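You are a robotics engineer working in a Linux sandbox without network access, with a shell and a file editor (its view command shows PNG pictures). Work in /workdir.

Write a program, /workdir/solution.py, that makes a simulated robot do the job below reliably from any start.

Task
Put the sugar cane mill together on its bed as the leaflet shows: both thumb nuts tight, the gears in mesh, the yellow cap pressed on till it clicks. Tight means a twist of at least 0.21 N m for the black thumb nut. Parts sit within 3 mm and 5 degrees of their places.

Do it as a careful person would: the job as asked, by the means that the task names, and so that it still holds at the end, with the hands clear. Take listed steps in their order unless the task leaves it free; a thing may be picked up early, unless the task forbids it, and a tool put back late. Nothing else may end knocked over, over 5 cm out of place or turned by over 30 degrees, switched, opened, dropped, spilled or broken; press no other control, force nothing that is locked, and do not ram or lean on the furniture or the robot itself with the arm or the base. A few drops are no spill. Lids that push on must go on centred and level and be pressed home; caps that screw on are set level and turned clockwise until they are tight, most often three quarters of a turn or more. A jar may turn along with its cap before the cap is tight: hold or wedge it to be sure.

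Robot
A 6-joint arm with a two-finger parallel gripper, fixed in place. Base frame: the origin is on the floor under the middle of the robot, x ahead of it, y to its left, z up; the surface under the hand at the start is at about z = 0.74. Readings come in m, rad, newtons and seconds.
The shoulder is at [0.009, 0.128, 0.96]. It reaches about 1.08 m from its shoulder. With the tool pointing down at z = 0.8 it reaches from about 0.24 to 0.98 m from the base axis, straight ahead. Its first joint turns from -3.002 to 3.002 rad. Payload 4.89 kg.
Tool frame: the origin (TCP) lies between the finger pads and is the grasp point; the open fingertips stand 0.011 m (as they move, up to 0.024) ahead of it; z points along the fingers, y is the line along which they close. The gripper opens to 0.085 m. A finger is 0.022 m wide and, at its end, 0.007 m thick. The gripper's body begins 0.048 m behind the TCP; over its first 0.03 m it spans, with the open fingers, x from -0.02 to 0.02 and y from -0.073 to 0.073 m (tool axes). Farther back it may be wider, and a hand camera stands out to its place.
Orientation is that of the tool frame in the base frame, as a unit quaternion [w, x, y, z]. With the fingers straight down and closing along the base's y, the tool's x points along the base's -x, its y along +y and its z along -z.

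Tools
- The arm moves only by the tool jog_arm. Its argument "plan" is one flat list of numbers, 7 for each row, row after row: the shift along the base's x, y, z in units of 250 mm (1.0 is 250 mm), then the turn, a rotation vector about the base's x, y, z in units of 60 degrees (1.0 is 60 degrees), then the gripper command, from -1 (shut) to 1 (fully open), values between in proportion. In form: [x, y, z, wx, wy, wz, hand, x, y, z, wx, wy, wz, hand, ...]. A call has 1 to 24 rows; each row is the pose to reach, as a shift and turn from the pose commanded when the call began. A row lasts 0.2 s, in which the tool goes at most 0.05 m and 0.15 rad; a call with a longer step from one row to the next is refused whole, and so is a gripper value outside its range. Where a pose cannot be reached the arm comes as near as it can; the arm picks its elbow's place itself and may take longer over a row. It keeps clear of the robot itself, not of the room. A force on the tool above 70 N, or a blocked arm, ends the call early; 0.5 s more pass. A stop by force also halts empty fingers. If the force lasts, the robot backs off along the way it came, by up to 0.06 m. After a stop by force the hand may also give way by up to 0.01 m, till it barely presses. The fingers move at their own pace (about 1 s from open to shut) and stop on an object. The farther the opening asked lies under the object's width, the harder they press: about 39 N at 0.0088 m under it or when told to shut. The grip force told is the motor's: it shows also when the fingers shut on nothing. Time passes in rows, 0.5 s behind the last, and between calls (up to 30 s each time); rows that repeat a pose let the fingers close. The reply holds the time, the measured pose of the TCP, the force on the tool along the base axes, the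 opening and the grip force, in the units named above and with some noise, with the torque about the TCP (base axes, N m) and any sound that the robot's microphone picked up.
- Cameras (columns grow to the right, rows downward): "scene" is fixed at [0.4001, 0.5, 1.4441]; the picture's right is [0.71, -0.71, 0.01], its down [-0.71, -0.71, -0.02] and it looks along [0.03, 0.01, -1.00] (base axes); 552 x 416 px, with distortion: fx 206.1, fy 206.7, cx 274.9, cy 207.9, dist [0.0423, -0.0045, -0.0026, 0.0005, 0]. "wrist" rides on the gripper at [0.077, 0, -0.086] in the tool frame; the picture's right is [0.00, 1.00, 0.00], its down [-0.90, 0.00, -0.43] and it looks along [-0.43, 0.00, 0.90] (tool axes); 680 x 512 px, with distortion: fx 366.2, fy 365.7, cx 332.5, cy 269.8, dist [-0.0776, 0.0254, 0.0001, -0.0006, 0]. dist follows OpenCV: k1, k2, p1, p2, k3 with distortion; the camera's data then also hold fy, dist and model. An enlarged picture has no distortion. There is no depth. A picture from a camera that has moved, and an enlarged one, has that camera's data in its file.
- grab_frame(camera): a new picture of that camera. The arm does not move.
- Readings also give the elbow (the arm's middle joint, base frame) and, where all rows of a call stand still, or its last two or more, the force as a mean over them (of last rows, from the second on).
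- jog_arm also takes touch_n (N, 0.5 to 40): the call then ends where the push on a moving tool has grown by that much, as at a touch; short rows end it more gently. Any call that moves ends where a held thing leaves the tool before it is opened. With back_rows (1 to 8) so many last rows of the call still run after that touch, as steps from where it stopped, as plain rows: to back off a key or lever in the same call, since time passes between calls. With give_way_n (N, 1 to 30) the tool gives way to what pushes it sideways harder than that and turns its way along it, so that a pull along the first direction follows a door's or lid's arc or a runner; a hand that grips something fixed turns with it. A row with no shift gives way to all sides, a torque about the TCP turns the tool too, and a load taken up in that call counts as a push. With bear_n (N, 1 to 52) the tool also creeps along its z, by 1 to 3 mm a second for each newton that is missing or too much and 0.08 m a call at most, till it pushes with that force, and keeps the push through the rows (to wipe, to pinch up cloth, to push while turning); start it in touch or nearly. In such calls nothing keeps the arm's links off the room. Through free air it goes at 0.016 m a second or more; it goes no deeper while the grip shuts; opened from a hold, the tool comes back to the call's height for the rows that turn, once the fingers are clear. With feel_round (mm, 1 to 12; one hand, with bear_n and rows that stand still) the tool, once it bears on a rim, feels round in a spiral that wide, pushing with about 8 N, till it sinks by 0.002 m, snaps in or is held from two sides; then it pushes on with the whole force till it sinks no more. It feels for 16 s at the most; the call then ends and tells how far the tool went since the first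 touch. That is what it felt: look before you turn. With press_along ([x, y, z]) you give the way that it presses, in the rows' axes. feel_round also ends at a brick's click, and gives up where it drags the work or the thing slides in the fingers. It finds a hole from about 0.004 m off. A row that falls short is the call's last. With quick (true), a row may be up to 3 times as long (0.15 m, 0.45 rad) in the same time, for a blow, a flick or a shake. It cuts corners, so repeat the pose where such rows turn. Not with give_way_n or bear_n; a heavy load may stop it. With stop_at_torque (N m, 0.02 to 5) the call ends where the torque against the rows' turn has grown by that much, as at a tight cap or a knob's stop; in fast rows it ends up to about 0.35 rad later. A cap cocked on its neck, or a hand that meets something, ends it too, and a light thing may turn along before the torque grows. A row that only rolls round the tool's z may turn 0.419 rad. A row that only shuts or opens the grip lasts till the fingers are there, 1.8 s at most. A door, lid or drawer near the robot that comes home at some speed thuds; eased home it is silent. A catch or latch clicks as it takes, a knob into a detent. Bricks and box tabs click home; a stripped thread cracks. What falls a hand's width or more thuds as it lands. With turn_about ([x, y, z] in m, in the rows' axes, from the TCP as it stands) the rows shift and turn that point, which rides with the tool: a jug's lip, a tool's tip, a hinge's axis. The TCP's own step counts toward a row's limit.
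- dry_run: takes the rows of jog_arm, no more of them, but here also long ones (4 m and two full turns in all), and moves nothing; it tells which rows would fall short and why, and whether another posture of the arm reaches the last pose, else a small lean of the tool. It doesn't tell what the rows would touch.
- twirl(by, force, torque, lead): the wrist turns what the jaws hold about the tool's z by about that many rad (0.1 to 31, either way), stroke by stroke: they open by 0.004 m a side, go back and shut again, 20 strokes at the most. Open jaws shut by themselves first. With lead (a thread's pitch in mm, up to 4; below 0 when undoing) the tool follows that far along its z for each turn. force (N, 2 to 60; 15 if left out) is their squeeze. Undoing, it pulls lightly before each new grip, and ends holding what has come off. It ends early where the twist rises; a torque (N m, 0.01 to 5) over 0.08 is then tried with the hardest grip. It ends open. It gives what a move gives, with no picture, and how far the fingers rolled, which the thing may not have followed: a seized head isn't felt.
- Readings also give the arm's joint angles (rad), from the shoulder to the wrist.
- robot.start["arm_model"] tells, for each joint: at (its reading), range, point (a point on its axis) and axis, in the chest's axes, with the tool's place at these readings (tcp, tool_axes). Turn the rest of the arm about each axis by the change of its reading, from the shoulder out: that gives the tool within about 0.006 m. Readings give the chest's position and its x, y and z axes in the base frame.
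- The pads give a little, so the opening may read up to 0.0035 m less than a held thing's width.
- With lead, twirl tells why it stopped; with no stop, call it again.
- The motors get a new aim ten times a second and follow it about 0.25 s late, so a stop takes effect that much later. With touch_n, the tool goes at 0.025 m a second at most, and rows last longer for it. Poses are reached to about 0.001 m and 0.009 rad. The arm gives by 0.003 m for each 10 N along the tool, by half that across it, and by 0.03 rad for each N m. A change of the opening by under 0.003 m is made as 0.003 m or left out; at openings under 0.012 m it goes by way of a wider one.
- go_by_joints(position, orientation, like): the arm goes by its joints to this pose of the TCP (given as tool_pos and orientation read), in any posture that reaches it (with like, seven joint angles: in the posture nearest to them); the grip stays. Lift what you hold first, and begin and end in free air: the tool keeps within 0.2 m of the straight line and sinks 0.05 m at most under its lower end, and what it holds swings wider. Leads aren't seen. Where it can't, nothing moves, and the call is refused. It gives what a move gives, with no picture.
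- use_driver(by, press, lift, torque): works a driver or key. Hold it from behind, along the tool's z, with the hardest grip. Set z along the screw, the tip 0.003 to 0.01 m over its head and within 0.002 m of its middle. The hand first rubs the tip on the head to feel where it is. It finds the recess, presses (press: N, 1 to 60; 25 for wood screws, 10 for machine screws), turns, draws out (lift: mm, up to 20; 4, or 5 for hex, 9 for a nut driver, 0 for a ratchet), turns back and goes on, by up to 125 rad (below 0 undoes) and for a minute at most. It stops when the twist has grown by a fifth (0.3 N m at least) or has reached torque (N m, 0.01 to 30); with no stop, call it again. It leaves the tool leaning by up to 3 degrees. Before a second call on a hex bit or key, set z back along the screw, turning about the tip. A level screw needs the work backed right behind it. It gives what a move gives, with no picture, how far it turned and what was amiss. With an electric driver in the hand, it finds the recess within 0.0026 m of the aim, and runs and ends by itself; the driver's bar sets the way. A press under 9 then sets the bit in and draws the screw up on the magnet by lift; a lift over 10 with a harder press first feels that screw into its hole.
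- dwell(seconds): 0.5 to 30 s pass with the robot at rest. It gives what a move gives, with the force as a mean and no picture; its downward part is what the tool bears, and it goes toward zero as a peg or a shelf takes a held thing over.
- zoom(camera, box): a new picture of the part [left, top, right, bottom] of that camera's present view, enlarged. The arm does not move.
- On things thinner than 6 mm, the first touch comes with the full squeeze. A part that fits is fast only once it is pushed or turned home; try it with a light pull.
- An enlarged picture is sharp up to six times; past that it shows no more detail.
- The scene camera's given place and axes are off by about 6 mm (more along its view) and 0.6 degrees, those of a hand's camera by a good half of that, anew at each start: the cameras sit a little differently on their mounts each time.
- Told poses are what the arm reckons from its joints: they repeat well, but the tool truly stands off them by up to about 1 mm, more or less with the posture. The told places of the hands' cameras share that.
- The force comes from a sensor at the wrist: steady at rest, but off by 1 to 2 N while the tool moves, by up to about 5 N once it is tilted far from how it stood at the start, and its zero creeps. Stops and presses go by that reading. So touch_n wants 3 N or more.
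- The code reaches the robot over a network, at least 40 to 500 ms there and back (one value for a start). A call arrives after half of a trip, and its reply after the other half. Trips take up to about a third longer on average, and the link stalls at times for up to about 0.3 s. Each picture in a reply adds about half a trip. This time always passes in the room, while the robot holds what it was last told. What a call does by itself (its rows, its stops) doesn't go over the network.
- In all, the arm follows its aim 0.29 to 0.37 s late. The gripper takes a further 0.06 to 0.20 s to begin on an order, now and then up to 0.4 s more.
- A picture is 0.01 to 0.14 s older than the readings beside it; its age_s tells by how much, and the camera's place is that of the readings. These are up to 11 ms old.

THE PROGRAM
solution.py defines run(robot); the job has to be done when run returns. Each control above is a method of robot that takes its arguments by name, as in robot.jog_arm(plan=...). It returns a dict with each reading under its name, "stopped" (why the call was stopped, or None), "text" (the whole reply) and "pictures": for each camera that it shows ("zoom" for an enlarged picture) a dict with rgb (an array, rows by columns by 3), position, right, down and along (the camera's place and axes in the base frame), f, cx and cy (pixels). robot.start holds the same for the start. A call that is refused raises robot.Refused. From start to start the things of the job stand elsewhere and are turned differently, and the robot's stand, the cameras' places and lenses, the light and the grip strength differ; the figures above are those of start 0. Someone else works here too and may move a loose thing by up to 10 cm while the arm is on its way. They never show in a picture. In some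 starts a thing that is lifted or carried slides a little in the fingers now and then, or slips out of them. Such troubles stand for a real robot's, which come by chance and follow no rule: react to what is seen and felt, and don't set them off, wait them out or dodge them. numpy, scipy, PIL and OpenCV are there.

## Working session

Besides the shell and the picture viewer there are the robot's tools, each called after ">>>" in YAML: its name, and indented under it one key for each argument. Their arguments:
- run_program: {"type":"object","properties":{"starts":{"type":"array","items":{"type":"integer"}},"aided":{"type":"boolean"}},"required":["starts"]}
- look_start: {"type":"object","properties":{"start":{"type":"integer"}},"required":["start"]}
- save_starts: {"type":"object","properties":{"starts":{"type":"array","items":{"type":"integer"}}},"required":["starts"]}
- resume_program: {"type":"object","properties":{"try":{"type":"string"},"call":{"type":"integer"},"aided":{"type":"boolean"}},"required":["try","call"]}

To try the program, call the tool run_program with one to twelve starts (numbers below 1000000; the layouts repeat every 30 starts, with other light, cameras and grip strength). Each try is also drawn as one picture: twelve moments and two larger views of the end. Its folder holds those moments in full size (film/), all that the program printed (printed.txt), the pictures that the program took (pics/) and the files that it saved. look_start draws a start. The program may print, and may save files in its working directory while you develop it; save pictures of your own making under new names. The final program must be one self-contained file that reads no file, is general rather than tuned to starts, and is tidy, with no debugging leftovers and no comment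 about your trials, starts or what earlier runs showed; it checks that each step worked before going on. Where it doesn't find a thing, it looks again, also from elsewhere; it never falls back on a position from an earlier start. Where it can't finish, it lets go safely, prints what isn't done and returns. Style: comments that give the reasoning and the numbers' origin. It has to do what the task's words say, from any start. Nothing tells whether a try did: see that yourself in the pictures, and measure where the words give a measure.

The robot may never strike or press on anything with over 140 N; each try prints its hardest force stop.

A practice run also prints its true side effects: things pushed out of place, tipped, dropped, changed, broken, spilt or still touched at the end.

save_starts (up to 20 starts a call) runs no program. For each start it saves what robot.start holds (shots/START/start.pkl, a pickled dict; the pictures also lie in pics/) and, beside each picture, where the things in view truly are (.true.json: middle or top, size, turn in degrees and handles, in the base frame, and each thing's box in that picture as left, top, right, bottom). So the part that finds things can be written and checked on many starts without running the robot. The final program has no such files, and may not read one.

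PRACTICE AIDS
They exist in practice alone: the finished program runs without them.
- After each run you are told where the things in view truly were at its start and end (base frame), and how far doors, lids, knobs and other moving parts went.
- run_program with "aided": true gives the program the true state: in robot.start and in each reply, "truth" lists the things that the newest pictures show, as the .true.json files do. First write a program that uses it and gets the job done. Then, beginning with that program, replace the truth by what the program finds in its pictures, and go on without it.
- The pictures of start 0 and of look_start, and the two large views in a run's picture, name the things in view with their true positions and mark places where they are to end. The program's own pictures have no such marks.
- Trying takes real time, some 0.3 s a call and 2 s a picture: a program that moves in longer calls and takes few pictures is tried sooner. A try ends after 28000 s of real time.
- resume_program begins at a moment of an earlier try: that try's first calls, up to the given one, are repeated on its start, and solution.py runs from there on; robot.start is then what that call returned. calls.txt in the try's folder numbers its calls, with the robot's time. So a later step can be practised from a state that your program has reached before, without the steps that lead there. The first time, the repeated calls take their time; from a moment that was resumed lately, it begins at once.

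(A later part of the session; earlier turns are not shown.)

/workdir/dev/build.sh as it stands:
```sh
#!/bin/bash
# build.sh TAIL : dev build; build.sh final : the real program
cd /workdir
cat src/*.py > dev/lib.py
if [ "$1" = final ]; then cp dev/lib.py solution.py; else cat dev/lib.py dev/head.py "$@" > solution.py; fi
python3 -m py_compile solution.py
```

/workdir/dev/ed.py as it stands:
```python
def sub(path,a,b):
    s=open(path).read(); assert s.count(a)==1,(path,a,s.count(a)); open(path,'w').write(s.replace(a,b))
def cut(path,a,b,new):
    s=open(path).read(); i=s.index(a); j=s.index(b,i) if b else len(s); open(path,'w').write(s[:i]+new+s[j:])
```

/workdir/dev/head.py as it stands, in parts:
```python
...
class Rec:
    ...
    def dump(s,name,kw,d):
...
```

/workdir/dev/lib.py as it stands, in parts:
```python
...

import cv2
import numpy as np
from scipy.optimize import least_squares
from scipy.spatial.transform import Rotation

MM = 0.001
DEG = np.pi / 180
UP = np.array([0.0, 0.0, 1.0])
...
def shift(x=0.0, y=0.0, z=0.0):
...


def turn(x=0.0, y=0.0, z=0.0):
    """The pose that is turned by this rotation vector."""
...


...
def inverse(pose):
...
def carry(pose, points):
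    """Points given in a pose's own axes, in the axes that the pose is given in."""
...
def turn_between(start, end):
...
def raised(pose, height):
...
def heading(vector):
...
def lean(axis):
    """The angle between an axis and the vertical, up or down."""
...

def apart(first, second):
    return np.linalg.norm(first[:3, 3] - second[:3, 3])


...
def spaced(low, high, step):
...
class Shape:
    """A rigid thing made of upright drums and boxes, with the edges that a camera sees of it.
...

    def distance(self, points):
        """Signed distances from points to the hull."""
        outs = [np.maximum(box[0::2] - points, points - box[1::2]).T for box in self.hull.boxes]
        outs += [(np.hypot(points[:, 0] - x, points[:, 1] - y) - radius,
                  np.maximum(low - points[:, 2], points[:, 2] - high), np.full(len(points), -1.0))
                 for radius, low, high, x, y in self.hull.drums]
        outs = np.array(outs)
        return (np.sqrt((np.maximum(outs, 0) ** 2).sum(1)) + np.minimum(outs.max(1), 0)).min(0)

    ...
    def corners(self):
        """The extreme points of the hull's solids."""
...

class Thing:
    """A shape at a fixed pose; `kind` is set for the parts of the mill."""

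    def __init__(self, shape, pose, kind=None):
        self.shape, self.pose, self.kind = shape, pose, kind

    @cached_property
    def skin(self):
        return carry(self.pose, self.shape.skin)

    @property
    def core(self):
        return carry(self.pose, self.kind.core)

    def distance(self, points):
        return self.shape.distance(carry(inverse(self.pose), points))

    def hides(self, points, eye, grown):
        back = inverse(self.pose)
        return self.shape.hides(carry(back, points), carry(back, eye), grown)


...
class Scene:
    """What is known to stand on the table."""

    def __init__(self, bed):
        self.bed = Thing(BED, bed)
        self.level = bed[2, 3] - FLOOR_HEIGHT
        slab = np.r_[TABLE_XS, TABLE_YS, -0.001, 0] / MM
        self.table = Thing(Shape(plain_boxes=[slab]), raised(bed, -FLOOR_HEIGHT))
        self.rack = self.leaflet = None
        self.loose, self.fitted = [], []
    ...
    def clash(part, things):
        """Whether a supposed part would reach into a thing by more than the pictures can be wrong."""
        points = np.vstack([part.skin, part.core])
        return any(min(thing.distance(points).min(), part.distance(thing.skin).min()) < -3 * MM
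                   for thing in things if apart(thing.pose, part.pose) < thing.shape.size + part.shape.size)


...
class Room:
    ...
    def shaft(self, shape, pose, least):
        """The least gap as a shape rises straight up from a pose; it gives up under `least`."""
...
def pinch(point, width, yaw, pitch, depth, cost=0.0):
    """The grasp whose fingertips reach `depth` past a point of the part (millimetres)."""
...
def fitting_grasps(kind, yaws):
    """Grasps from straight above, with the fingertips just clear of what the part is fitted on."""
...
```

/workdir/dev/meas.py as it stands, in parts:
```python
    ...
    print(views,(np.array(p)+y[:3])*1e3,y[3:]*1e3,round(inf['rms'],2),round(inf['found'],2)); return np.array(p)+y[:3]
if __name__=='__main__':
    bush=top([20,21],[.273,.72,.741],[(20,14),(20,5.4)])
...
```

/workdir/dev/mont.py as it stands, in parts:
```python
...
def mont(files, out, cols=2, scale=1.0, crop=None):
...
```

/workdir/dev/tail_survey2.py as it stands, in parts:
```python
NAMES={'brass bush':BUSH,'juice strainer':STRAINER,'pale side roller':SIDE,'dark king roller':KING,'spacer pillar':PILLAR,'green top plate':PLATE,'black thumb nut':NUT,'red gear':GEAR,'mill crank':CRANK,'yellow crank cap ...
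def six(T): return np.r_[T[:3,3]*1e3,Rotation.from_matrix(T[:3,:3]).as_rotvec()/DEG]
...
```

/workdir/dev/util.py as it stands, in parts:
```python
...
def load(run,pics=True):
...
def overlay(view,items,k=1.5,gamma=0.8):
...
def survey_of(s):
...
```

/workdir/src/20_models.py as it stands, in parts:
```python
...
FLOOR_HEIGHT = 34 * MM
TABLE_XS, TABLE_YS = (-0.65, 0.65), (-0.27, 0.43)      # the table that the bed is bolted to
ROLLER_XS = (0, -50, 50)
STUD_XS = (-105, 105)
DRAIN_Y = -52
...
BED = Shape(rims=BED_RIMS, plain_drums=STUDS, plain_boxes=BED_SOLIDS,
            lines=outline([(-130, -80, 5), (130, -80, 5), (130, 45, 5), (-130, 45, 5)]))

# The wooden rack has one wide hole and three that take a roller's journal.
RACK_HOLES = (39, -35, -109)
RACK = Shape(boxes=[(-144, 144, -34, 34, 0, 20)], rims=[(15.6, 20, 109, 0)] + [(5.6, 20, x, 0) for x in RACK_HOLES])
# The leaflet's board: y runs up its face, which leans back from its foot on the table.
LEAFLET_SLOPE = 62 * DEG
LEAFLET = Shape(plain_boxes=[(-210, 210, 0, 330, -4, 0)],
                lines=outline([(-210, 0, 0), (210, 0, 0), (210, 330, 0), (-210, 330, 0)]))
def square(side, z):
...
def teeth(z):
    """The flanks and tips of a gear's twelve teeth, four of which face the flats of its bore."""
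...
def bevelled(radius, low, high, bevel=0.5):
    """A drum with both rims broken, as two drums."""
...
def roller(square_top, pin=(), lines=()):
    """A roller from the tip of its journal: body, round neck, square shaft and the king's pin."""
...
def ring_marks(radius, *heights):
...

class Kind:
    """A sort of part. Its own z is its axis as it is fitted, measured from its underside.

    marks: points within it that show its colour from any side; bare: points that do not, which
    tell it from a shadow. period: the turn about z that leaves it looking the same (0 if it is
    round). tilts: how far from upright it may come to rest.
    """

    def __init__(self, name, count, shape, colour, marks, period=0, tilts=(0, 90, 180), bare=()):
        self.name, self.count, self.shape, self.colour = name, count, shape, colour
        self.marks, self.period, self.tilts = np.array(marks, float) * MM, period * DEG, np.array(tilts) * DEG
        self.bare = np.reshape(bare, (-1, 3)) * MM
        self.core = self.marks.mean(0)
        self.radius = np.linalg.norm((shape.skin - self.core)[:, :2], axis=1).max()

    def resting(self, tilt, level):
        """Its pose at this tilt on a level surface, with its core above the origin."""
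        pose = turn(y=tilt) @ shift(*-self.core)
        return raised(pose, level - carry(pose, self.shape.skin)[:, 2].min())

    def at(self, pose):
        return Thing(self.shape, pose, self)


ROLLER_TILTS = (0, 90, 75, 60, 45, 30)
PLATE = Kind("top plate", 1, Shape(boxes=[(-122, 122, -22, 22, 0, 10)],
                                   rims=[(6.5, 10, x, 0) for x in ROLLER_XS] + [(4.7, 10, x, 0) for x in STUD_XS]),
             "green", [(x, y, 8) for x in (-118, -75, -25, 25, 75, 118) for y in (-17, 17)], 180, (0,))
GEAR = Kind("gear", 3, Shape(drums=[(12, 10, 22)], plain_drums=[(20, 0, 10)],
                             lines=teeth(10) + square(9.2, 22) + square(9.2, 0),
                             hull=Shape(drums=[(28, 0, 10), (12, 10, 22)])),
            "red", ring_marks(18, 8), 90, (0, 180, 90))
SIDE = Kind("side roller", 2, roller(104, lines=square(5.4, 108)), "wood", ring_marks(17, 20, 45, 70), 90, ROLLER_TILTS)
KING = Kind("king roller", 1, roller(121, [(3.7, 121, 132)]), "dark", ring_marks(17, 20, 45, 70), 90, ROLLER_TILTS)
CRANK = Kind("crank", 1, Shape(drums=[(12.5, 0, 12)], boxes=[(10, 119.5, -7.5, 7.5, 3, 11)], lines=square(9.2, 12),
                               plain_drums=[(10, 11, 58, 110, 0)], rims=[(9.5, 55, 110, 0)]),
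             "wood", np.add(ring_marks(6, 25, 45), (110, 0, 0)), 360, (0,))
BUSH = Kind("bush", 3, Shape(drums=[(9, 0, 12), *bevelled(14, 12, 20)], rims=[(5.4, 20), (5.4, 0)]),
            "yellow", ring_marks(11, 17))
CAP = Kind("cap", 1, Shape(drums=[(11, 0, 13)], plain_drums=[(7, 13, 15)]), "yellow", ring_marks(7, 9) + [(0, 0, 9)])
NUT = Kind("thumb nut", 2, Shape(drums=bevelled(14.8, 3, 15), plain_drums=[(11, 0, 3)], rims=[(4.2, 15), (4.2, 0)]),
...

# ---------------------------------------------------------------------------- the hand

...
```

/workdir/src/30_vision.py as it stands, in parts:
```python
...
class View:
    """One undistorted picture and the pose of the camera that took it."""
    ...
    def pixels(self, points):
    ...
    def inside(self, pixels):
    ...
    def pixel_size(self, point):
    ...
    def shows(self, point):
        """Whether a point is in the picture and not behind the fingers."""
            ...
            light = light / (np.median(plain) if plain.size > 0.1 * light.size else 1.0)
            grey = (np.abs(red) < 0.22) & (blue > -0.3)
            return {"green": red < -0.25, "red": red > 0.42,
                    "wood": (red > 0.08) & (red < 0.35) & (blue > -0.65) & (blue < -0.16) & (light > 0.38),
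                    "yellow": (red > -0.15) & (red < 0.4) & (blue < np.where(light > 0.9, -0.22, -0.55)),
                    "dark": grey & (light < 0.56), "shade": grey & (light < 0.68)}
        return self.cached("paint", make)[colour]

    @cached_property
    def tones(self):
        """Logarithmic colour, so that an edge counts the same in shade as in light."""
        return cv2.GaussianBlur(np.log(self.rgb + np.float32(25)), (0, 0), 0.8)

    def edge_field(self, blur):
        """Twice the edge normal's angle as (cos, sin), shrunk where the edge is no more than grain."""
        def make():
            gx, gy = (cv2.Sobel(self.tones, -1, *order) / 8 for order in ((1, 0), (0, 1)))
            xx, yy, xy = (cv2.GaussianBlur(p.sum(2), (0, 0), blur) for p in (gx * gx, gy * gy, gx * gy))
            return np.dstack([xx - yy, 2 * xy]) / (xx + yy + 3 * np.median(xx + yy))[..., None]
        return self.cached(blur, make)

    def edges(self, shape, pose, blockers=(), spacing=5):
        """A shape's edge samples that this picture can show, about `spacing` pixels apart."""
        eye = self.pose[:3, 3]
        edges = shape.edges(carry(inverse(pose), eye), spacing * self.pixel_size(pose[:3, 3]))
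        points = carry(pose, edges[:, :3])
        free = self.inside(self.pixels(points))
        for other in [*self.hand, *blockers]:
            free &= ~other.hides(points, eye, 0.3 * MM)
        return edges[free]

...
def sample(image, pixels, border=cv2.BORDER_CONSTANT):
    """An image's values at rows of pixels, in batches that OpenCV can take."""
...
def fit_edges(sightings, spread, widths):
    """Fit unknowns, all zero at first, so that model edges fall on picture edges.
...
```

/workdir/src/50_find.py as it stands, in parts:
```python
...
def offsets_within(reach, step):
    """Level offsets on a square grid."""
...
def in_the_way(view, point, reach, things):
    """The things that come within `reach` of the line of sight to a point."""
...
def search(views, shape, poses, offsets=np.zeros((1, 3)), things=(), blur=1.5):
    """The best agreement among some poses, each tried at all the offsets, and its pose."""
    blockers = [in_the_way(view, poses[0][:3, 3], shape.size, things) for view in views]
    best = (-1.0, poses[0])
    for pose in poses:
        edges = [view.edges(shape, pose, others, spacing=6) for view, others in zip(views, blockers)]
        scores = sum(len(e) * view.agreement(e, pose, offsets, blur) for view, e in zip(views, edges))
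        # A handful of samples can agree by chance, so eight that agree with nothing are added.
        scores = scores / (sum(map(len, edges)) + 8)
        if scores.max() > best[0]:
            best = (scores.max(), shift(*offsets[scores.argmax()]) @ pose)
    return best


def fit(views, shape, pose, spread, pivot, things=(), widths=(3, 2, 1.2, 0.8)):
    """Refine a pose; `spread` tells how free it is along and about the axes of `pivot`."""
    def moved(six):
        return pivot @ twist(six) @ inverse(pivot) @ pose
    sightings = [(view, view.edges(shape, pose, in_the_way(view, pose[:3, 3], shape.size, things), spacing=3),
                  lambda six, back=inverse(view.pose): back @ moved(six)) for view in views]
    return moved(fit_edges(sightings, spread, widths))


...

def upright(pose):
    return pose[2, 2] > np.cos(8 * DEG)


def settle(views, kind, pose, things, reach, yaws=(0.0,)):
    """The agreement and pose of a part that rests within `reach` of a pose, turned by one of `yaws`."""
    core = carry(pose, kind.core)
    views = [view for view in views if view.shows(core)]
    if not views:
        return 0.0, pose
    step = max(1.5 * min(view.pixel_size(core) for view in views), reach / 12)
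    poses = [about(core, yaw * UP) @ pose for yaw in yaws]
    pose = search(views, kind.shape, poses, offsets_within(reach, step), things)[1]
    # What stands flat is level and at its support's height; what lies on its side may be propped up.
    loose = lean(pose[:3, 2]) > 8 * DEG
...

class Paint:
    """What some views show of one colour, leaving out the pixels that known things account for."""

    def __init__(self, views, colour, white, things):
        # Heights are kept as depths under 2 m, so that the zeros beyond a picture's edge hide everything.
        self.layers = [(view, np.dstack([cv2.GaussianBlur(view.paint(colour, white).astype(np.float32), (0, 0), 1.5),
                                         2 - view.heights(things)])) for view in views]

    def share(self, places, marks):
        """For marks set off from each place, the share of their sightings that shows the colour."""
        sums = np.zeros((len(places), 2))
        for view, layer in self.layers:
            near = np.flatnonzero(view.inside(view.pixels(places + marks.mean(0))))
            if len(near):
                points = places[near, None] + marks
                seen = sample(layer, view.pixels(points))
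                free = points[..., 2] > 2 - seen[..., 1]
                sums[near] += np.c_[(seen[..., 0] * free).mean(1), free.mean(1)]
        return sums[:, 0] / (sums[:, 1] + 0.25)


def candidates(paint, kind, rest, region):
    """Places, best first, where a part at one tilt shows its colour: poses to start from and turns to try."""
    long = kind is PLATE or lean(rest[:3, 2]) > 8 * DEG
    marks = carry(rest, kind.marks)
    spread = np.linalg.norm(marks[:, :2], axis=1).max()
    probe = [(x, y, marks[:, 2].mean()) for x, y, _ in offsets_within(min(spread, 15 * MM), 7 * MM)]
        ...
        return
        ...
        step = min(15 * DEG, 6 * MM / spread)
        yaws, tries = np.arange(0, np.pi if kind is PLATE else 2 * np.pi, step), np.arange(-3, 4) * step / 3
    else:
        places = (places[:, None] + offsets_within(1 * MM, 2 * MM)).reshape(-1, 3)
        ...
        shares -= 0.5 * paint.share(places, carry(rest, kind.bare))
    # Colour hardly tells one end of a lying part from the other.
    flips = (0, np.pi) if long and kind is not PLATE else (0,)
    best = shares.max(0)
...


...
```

View /tmp/a.png

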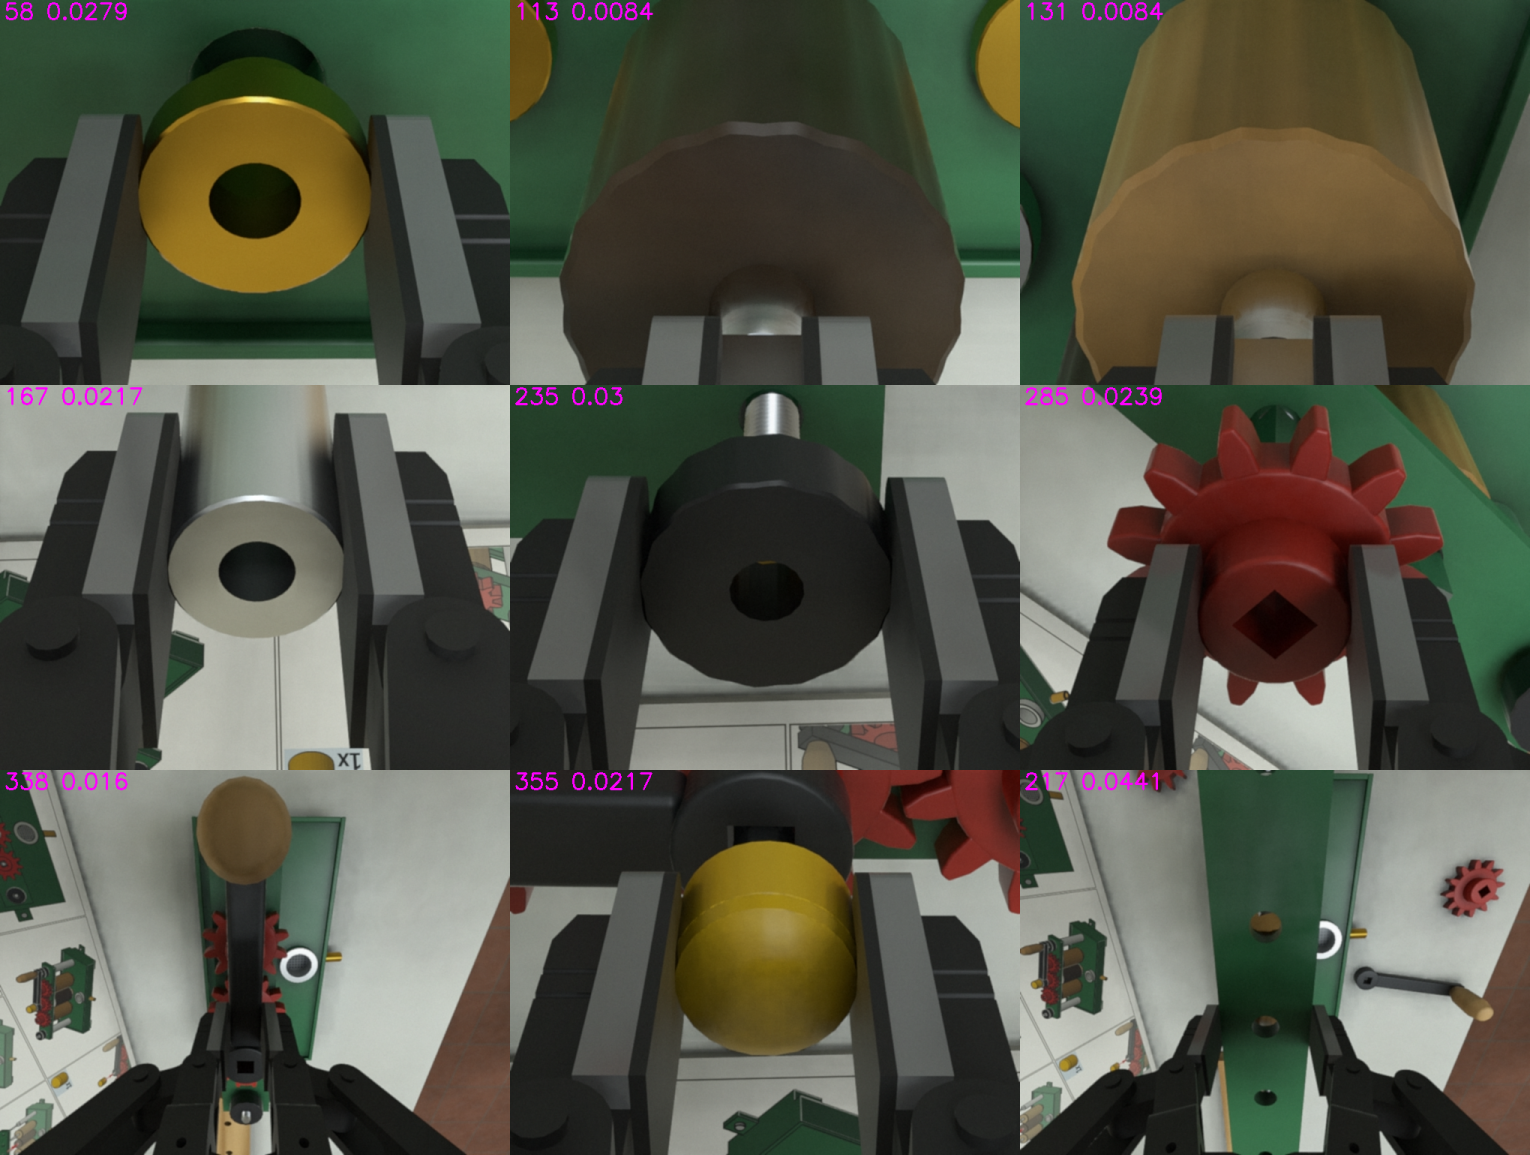

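```bash
cd /workdir; cat > /tmp/c.py <<'E'
import sys; sys.path.insert(0,'/workdir/dev')
from util import *
M=pickle.load(open('/workdir/dev/state_0.pkl','rb'))[0]
R=load(10)
def V(i): return View(R[i][2]['pictures']['zoom'],M,R[i-1][2]['gripper_width'])
def test(i,kind,shape,yaw=0,w=(8,5,3,2,1)):
    v=V(i); g=fitting_grasps(kind,[0])[0]; P=v.tool@inverse(g.tool)@turn(z=yaw)
    P2=fit([v],shape,P,[.002,.0003,.002,.005,.05,.05 if kind.period else .001],v.tool@shift(z=.015),widths=w)
    d=inverse(v.tool); print(kind.name,round(search([v],shape,[P2])[0],2),((d@P2)[:3,3]-(d@P)[:3,3])*1e3,turn_between(d@P,d@P2)/DEG)
    return overlay(v,[(shape,P2)],1)
ims=[]
for z1,z2,r2 in ((11,13,10.7),(10,12,10.7),(10.5,12.5,10.5),(10,12.5,10.5)):
    ims.append(test(355,CAP,Shape(drums=[(11,0,z1)],rims=[(r2,z2)],plain_drums=[(r2,z1,z2),(8,z2,15)])))
ims.append(test(58,BUSH,BUSH.shape))
ims.append(test(58,BUSH,Shape(drums=[(9,0,12),(14,12,19.3)],plain_drums=[(13.3,19.3,20)],rims=[(13.3,20),(5.4,20),(5.4,0)])))
ims.append(test(131,SIDE,SIDE.shape)); ims.append(test(113,KING,KING.shape))
ims.append(test(285,GEAR,Shape(drums=[(12,10,22)],rims=[(20,10)],plain_drums=[(20,0,10)],lines=teeth(10)+square(9.2,22)+square(9.2,0)),np.pi/4))
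mont([ims[k] for k in (0,1,4,6,7,8)],'/tmp/a.png',3,.8)
E
dev/build.sh final; python3 /tmp/c.py
```

```text
cap 0.67 [ 1.67  0.03 -1.05] [-0.2   1.99  0.  ]
cap 0.63 [ 3.04  0.01 -3.15] [-0.12  4.07  0.  ]
cap 0.72 [ 2.41  0.07 -2.39] [ 0.07  2.29 -0.  ]
cap 0.71 [ 2.33  0.07 -2.26] [ 0.07  2.5  -0.  ]
bush 0.87 [0.04 0.05 0.27] [ 0.08 -1.62  0.  ]
bush 0.85 [-0.33  0.02  0.5 ] [ 0.13 -2.07  0.  ]
side roller 0.66 [ 0.36 -0.29 -1.37] [ 0.22 -0.57  0.26]
king roller 0.6 [ 1.31 -0.24 -0.33] [0.18 0.08 0.54]
gear 0.72 [0.92 0.09 0.29] [-0.14  0.43 -0.18]
```

View /tmp/a.png

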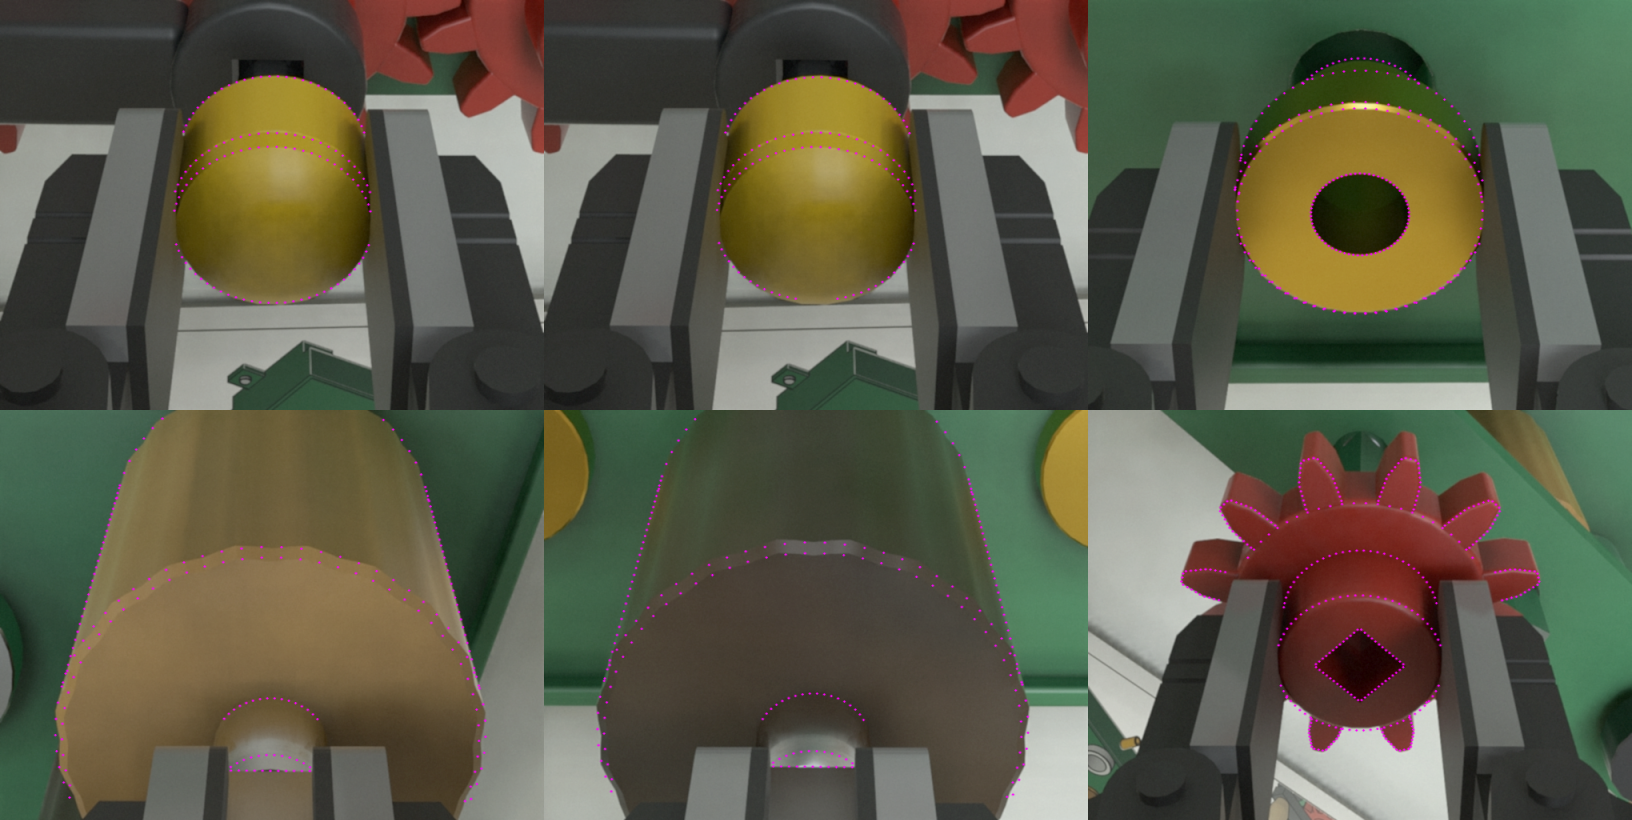

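```bash
cd /workdir; for d in runs/012_*; do echo $d $(stat -c '%y' $d/pics/000_scene.png $d/rec.pkl $d/cal.pkl $d/film.png | cut -c12-19); done; head -12 runs/012_start1/calls.txt; free -m; nproc
```

```text
runs/012_start1 00:00:00 11:40:45 11:40:45 00:00:00
runs/012_start10 00:00:00 11:40:34 11:40:34 00:00:00
runs/012_start11 00:00:00 11:39:55 11:39:55 00:00:00
runs/012_start13 00:00:00 11:40:48 11:40:48 00:00:00
runs/012_start14 00:00:00 11:40:19 11:40:19 00:00:00
runs/012_start15 00:00:00 11:39:02 11:39:02 00:00:00
runs/012_start17 00:00:00 11:39:13 11:39:13 00:00:00
runs/012_start3 00:00:00 11:38:48 11:38:48 00:00:00
runs/012_start5 00:00:00 11:38:45 11:38:45 00:00:00
runs/012_start6 00:00:00 11:40:47 11:40:47 00:00:00
runs/012_start8 00:00:00 11:39:53 11:39:53 00:00:00
runs/012_start9 00:00:00 11:39:49 11:39:49 00:00:00
1 3.3 s jog_arm
2 3.5 s zoom
3 5.8 s jog_arm
4 5.9 s zoom
5 10.4 s jog_arm
6 10.6 s zoom
7 14.0 s jog_arm
8 14.2 s zoom
9 19.9 s jog_arm
10 25.5 s jog_arm
11 28.0 s jog_arm
12 28.2 s zoom
               total        used        free      shared  buff/cache   available
Mem:            3984         318        3619          13         268        3666
Swap:              0           0           0
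2
```

```bash
cd /workdir
python3 - <<'E'
import sys; sys.path.insert(0,'dev')
from ed import *
G='src/10_geometry.py'
cut(G,'class Thing:','    def distance(self, points):\n        return self.shape','''class Thing:
    """A shape at a pose; `kind` is set for the loose things that are found by their colour."""

    def __init__(self, shape, pose, kind=None):
        self.shape, self.pose, self.kind = shape, pose, kind

    @property
    def skin(self):
        return carry(self.pose, self.shape.skin)

    @property
    def middle(self):
        return carry(self.pose, self.shape.middle)

''')
sub(G,'''    @cached_property
    def size(self):
        """The radius of a ball round the origin that holds it."""
        return np.linalg.norm(self.corners, axis=1).max()
''','''    @cached_property
    def middle(self):
        return (self.corners.min(0) + self.corners.max(0)) / 2

    @cached_property
    def size(self):
        """The radius of a ball round the middle that holds it."""
        return np.linalg.norm(self.corners - self.middle, axis=1).max()
''')
sub(G,'''def apart(first''','''def upright(pose):
    return pose[2, 2] > np.cos(8 * DEG)


def about(point, rotation):
    return shift(*point) @ turn(*rotation) @ shift(*-point)


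def six_of(pose):
    """The shift and the rotation vector that `twist` makes into this pose."""
    return np.r_[pose[:3, 3], Rotation.from_matrix(pose[:3, :3]).as_rotvec()]


def apart(first''')
sub(G,'''import cv2
import numpy as np
from scipy.optimize import least_squares
''','''import cv2
import numpy as np
from scipy.optimize import least_squares
from scipy.spatial import cKDTree
''')
M='src/20_models.py'
cut(M,'# The wooden rack','# The leaflet','')
cut(M,'class Kind:','# ---------------------------------------------------------------------------- the hand','''class Kind:
    """A sort of loose thing. Its own z is its axis as it is fitted, measured from its underside.

    marks: points within it that show its colour from any side; bare: points that do not, which
    tell it from a shadow. period: the turn about z that leaves it looking the same (0 if it is
    round). holds: (x, low, high, width) of upright stretches that the fingers can pinch.
    tilts: how it may stand when it is laid out; upsets: how else it may lie after a fall.
    """

    def __init__(self, name, count, shape, colour, marks, holds=(), period=0, tilts=(0,), upsets=(), bare=()):
        self.name, self.count, self.shape, self.colour, self.holds = name, count, shape, colour, holds
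        self.marks, self.bare, self.period = np.array(marks, float) * MM, np.reshape(bare, (-1, 3)) * MM, period * DEG
        self.tilts, self.upsets = ([np.multiply(t if np.ndim(t) else (0, t, 0), DEG) for t in some]
                                   for some in (tilts, upsets))
        self.core = self.marks.mean(0)
        self.radius = np.linalg.norm((shape.skin - self.core)[:, :2], axis=1).max()

    def resting(self, tilt, level):
        """Its pose on a level surface, turned by the rotation vector `tilt`, with its core above the origin."""
        pose = turn(*tilt) @ shift(*-self.core)
        return raised(pose, level - carry(pose, self.shape.skin)[:, 2].min())

    def at(self, pose):
        return Thing(self.shape, pose, self)


# A roller stands on a narrow tip, so it may have toppled, or lean on something.
ROLLER = dict(marks=ring_marks(17, 20, 45, 70), holds=[(0, 16, 76, 46)], period=90, tilts=(0, 90, 75, 60, 45, 30))
SIDE = Kind("side roller", 2, roller(104, lines=square(5.4, 108)), "wood", **ROLLER)
KING = Kind("king roller", 1, roller(121, [(3.7, 121, 132)]), "dark", **ROLLER)
SQUARES = {SIDE: Shape(boxes=[(-4.2, 4.2, -4.2, 4.2, 87, 104)]), KING: Shape(boxes=[(-4.2, 4.2, -4.2, 4.2, 87, 121)])}
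RACK = Kind("rack", 1, Shape(boxes=[(-144, 144, -34, 34, 0, 20)],
                             rims=[(15.6, 20, 109, 0)] + [(5.6, 20, x, 0) for x in (39, -35, -109)]),
            "wood", [(x, y, 18) for x in (-138, -70, 0, 70, 138) for y in (-28, 28)], period=360)
PLATE = Kind("top plate", 1, Shape(boxes=[(-122, 122, -22, 22, 0, 10)],
                                   rims=[(6.5, 10, x, 0) for x in ROLLER_XS] + [(4.7, 10, x, 0) for x in STUD_XS]),
             "green", [(x, y, 8) for x in (-118, -75, -25, 25, 75, 118) for y in (-17, 17)],
             [(x, 0, 10, 44) for x in (0, -15, 15, -45, 45, -75, 75, -110, 110)], 180)
GEAR = Kind("gear", 3, Shape(drums=[(12, 10, 22)], plain_drums=[(20, 0, 10)], rims=[(20, 10)],
                             lines=teeth(10) + square(9.2, 22) + square(9.2, 0),
                             hull=Shape(drums=[(28, 0, 10), (12, 10, 22)])),
            "red", ring_marks(18, 8), [(0, 10, 22, 24)], 90, upsets=(180, 143))
CRANK = Kind("crank", 1, Shape(drums=[(12.5, 0, 12)], boxes=[(10, 118, -8, 8, 3, 11)], lines=square(9.2, 12),
                               plain_drums=[(10.5, 11, 53, 110, 0), (7, 53, 58, 110, 0)], rims=[(9.5, 55, 110, 0)]),
             "wood", np.add(ring_marks(6, 25, 45), (110, 0, 0)),
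             [(x, 3, 11, 16) for x in (50, 35, 65, 76)] + [(110, 30, 52, 22)], 360, upsets=((90, 0, 0), (-90, 0, 0)))
BUSH = Kind("bush", 3, Shape(drums=[(9, 0, 12), *bevelled(14, 12, 20)], rims=[(5.4, 20), (5.4, 0)]),
            "yellow", ring_marks(11, 17), [(0, 12, 20, 28)], upsets=(180, 90, 68))
CAP = Kind("cap", 1, Shape(drums=[(11, 0, 11)], rims=[(10.7, 13), (4, 0)],
                           plain_drums=[(10.7, 11, 13), (9.5, 13, 14.3), (6, 14.3, 15.7)]),
           "yellow", ring_marks(7, 9) + [(0, 0, 9)], [(0, 0, 13, 22)], upsets=(180, 90))
NUT = Kind("thumb nut", 2, Shape(drums=bevelled(14.8, 3, 15), plain_drums=[(11, 0, 3)], rims=[(4.2, 15), (4.2, 0)]),
           "dark", ring_marks(11, 11), [(0, 3, 15, 30)], upsets=(180, 90), bare=ring_marks(26, 8))
STRAINER = Kind("strainer", 1, Shape(drums=[(15, 0, 12), *bevelled(19, 12, 21)], rims=[(13, 21)]),
                "shade", ring_marks(8, 18), [(0, 12, 21, 38)], upsets=(180, 90, 72), bare=ring_marks(16, 21))
PILLAR = Kind("pillar", 2, Shape(drums=bevelled(11, 0, 70), rims=[(4.4, 70), (4.4, 0)]),
              "shade", ring_marks(2, 70), [(0, 0, 70, 22)], upsets=(90,), bare=ring_marks(8, 70))
# Large and plainly coloured things first, so that their holes and shadows are accounted for.
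KINDS = [RACK, PLATE, GEAR, SIDE, KING, CRANK, BUSH, CAP, NUT, STRAINER, PILLAR]

# The leaflet's steps in their order: the part, its seat in the bed's axes, its turn there, and the
# height above the seat at which it first meets a hole or a shaft. With a tooth of the king's gear
# pointing along the row, the side gears mesh when they stand half a tooth (15 degrees) round.
STEPS = ([(STRAINER, (0, DRAIN_Y, -12), 0, 12)]
         + [(BUSH, (x, 0, -12), 0, 12) for x in ROLLER_XS]
         + [(KING, (0, 0, -8), 0, 16)] + [(SIDE, (x, 0, -8), 15, 16) for x in ROLLER_XS[1:]]
         + [(PILLAR, (x, 0, 0), 0, 100) for x in STUD_XS]
         + [(PLATE, (0, 0, 70), 0, 55)]
         + [(NUT, (x, 0, 80), 0, 20) for x in STUD_XS]
         + [(GEAR, (0, 0, 80), 0, 45)] + [(GEAR, (x, 0, 80), 15, 21) for x in ROLLER_XS[1:]]
         + [(CRANK, (0, 0, 102), 0, 23), (CAP, (0, 0, 115), 0, 10)])


''')
V='src/30_vision.py'
sub(V,'spacing * self.pixel_size(pose[:3, 3]))','spacing * self.pixel_size(carry(pose, shape.middle)))')
F='src/50_find.py'
sub(F,'in_the_way(view, poses[0][:3, 3], shape.size, things)','in_the_way(view, carry(poses[0], shape.middle), shape.size, things)')
cut(F,'    sightings = [(view, view.edges(shape, pose, in_the_way','class Paint:','''    middle = carry(pose, shape.middle)
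    sightings = [(view, view.edges(shape, pose, in_the_way(view, middle, shape.size, things), spacing=3),
                  lambda six, back=inverse(view.pose): back @ moved(six)) for view in views]
    return moved(fit_edges(sightings, spread, widths))


def settle(views, kind, pose, things, reach, yaws=(0.0,)):
    """The agreement and pose of a part that rests within `reach` of a pose, turned by one of `yaws`."""
    core, middle = carry(pose, kind.core), carry(pose, kind.shape.middle)
    views = [view for view in views if view.inside(view.pixels(np.array([core, middle]))).any()]
    if not views:
        return 0.0, pose
    step = max(1.5 * min(view.pixel_size(core) for view in views), reach / 12)
    poses = [about(core, yaw * UP) @ pose for yaw in yaws]
    pose = search(views, kind.shape, poses, offsets_within(reach, step), things)[1]
    # What stands flat is level and at its support's height. What lies on its side may be propped
    # up, and how it has rolled about its own axis hardly shows.
    if lean(pose[:3, 2]) < 8 * DEG:
        spread = [3 * MM, 3 * MM, 0.2 * MM, 0.002, 0.002, 0.08 if kind.period else 1e-4]
    else:
        spread = [3 * MM, 3 * MM, 3 * MM, 0.08, 0.08, 1e-4]
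    pose = fit(views, kind.shape, pose, spread, pose @ shift(*kind.shape.middle), things)
    return search(views, kind.shape, [pose], things=things, blur=1.0)[0], pose


''')
sub(F,'''    long = kind is PLATE or lean(rest[:3, 2]) > 8 * DEG
''','''    long = kind in (PLATE, RACK) or lean(rest[:3, 2]) > 8 * DEG
''')
sub(F,'''        yaws, tries = np.arange(0, np.pi if kind is PLATE else 2 * np.pi, step), np.arange(-3, 4) * step / 3
''','''        yaws, tries = np.arange(0, 2 * np.pi, step), spaced(-step, step, min(step / 3, 3 * MM / kind.radius))
''')
sub(F,'''    # Colour hardly tells one end of a lying part from the other.
    flips = (0, np.pi) if long and kind is not PLATE else (0,)''','''    # Colour hardly tells one end of a long thing from the other.
    flips = (0, np.pi) if long else (0,)''')
E
cat > src/60_scene.py <<'E'
# ---------------------------------------------------------------------------- the work place

# Edge agreement: true parts reach 0.5 to 0.9 (fine teeth from afar 0.45), bare table stays under 0.35.
SURE, LIKELY = 0.62, 0.42


class Scene:
    """What is known to stand on the table."""

    def __init__(self, bed):
        self.bed = Thing(BED, bed)
        self.level = bed[2, 3] - FLOOR_HEIGHT
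        self.leaflet = None
        self.loose, self.fitted = [], []
        self.doubtful = []          # found, but not yet seen from near by
        self.mistaken = []          # found, but not there when seen from near by
        self.white = np.ones(3, np.float32)

    def things(self, but=None):
        every = [self.bed, self.leaflet, *self.fitted, *self.loose]
        return [thing for thing in every if thing is not None and thing is not but]

    def grid(self, step, xs=TABLE_XS, ys=TABLE_YS, inset=0.012):
        """Places in a rectangle of the bed's axes but not under the leaflet, at height zero."""
        xs, ys = (spaced(low + inset, high - inset, step) for low, high in (xs, ys))
        places = carry(self.bed.pose, np.stack(np.meshgrid(xs, ys, -FLOOR_HEIGHT), -1).reshape(-1, 3))
        if self.leaflet:
            x, y, _ = carry(inverse(self.leaflet.pose), places).T
            places = places[(np.abs(x) > 0.215) | (y < 0)]
        return places * (1, 1, 0)

    def supports(self, fallen):
        """Heights and places where parts may rest: the table, and after a fall the bed and its plate too."""
        found = [(self.level, self.grid(4 * MM))]
        if fallen:
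            found.append((self.bed.pose[2, 3], self.grid(4 * MM, (-0.13, 0.13), (-0.08, 0.045))))
            found += [(part.skin[:, 2].max(), self.grid(4 * MM, (-0.12, 0.12), (-0.022, 0.022), 0))
                      for part in self.fitted if part.kind is PLATE]
        return found

    def missing(self, kind):
        return kind.count - sum(part.kind is kind for part in self.loose + self.fitted)

    def forget(self, part):
        self.loose.remove(part)
        if part in self.doubtful:
            self.doubtful.remove(part)
            self.mistaken.append(part)

    def find_backdrop(self, views):
        """Take the table's colour, and find the leaflet that stands behind the bed."""
        places = (self.grid(0.01) + self.level * UP)[:, None]
        colours = np.vstack([sample(view.rgb, view.pixels(places))[view.inside(view.pixels(places))] for view in views])
        # Bare table is most of what is seen and lighter than nearly all the rest.
        self.white = np.median(colours[colours.sum(1) > np.percentile(colours.sum(1), 40)], axis=0).astype(np.float32)
        poses = [self.bed.pose @ shift(0, 0.2, -FLOOR_HEIGHT) @ turn(z=yaw) @ turn(x=LEAFLET_SLOPE)
                 for yaw in np.arange(-15, 16, 1.5) * DEG]
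        score, pose = search(views, LEAFLET, poses, offsets_within(0.13, 4 * MM), [self.bed], blur=2.5)
        if score > 0.3:
            pose = fit(views, LEAFLET, pose, [4 * MM, 4 * MM, 1e-4, 1e-4, 1e-4, 0.03], shift(*pose[:3, 3]), [self.bed])
            self.leaflet = Thing(LEAFLET, pose)

    def find_parts(self, views, fallen=False):
        """Add the missing parts that these views show, the plainest sightings first."""
        for threshold in (SURE, LIKELY):
            for kind in KINDS:
                if self.missing(kind):
                    self.find_kind(views, kind, LIKELY if kind in (RACK, PLATE, GEAR) else threshold, fallen)

    def find_kind(self, views, kind, threshold, fallen):
        things = self.things()
        paint = Paint(views, kind.colour, self.white, things)
        found = []
        for (level, region), tilt in itertools.product(self.supports(fallen), kind.tilts + kind.upsets * fallen):
            # Unless parts have fallen, a sure sighting needs no second explanation.
            sure = [part for score, part in found if score > SURE and not fallen]
            if len(sure) >= self.missing(kind):
                break
            for poses, yaws in candidates(paint, kind, kind.resting(tilt, level), region):
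                if not self.clash(kind.at(poses[0]), [part for score, part in found if score > SURE and not fallen]):
                    score, pose = max((settle(views, kind, pose, things, 6 * MM, yaws) for pose in poses),
                                      key=lambda pair: pair[0])
                    part = kind.at(pose)
                    DEBUG(kind.name, np.linalg.norm(tilt), score, pose)
                    if abs(part.skin[:, 2].min() - level) < 4 * MM:
                        found.append((score - 0.03 * tilt.any(), part))
        for score, part in sorted(found, key=lambda pair: -pair[0]):
            refuted = any(other.kind is kind and apart(other.pose, part.pose) < 6 * MM for other in self.mistaken)
            if score > threshold and self.missing(kind) and not refuted and not self.clash(part, self.things()):
                part.score = score
                self.loose.append(part)
                if score < 0.7 and kind not in (RACK, PLATE, GEAR) or fallen:
                    self.doubtful.append(part)

    def confirm(self, part, views, reach=4 * MM, yaws=(0.0,)):
        """Refine a loose part's pose; whether it is there."""
        score, pose = settle(views, part.kind, part.pose, self.things(part), reach, yaws)
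        DEBUG("confirm " + part.kind.name, 0, score, inverse(part.pose) @ pose)
        if score > LIKELY:
            part.pose = pose
        return score > LIKELY

    def in_full_view(self, part, view):
        """Whether most of a part's edges are in a picture, with nothing known in front of them."""
        eye = view.pose[:3, 3]
        every = part.shape.edges(carry(inverse(part.pose), eye), 5 * view.pixel_size(part.middle))
        blockers = in_the_way(view, part.middle, part.shape.size, self.things(part))
        return len(view.edges(part.shape, part.pose, blockers)) > 0.75 * len(every)

    @staticmethod
    def clash(part, things):
        """Whether a supposed part would reach into a thing by more than the pictures can be wrong."""
        points = np.vstack([part.skin, carry(part.pose, part.kind.core)])
        return any(min(thing.distance(points).min(), part.distance(thing.skin).min()) < -3 * MM for thing in things
                   if np.linalg.norm(thing.middle - part.middle) < thing.shape.size + part.shape.size)


def DEBUG(*a):
    pass


E
cat > dev/t_find.py <<'E'
from util import *
import lib,time
NAMES={'brass bush':BUSH,'juice strainer':STRAINER,'pale side roller':SIDE,'dark king roller':KING,'spacer pillar':PILLAR,'green top plate':PLATE,'black thumb nut':NUT,'red gear':GEAR,'mill crank':CRANK,'yellow crank cap':CAP,'roller rack':RACK}
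if __name__=='__main__':
  for s in map(int,sys.argv[1:]):
    S,B,V=survey_of(s); t=time.time(); log=[]
    lib.DEBUG=lambda n,tl,sc,p:log.append((n,round(tl/DEG),round(float(sc),2),(inverse(B)@p)[:2,3]*1e3))
    sc=Scene(B); sc.find_backdrop(S); t1=time.time(); sc.find_parts(S)
    print('== start',s,round(t1-t,1),round(time.time()-t1,1),'missing',[k.name for k in KINDS if sc.missing(k)],'doubt',[f'{p.kind.name} {p.score:.2f}' for p in sc.doubtful], sc.leaflet is not None)
    T={(t['name'],tuple(np.round(t['centre'],2))):t for v in V for t in (v.truth or [])}.values()
    for p in sc.loose:
        c=[t for t in T if NAMES.get(t['name']) is p.kind]
        t=min(c,key=lambda t:np.linalg.norm(t['centre']-p.middle)) if c else None
        if (t and np.linalg.norm(p.middle-t['centre'])>.004) or p.score<.5 or p.pose[2,2]<.9: print(f'  {p.kind.name:12s} {p.score:.2f} tilt {np.arccos(p.pose[2,2])/DEG:.0f} yaw {heading(p.pose[:3,0])/DEG:.0f}',*([(p.middle-t['centre'])*1e3,t['tilt'],t['yaw']] if t else []))
    pickle.dump((B,sc.leaflet.pose,[(KINDS.index(p.kind),p.pose) for p in sc.loose]),open(f'/workdir/dev/scene_{s}.pkl','wb'))
    mont([overlay(v,[(v.edges(p.shape,p.pose,sc.things(p),3),p.pose) for p in sc.things()],1.3) for v in S[:2]+S[5:7]],f'/tmp/m{s}.png',2,1)
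E
dev/build.sh final; export OMP_NUM_THREADS=1 OPENBLAS_NUM_THREADS=1; (python3 dev/t_find.py 0 1 3 4 5 6 7 8 9 > /tmp/f1.txt 2>&1 &) ; python3 dev/t_find.py 10 11 12 13 14 15 16 17 19 > /tmp/f2.txt 2>&1; sleep 20; cut -c1-250 /tmp/f1.txt /tmp/f2.txt
```

```text
Still running in the background as job /tmp/bash_jobs.1000/9ed35d2b3400 (pid 3152).
```

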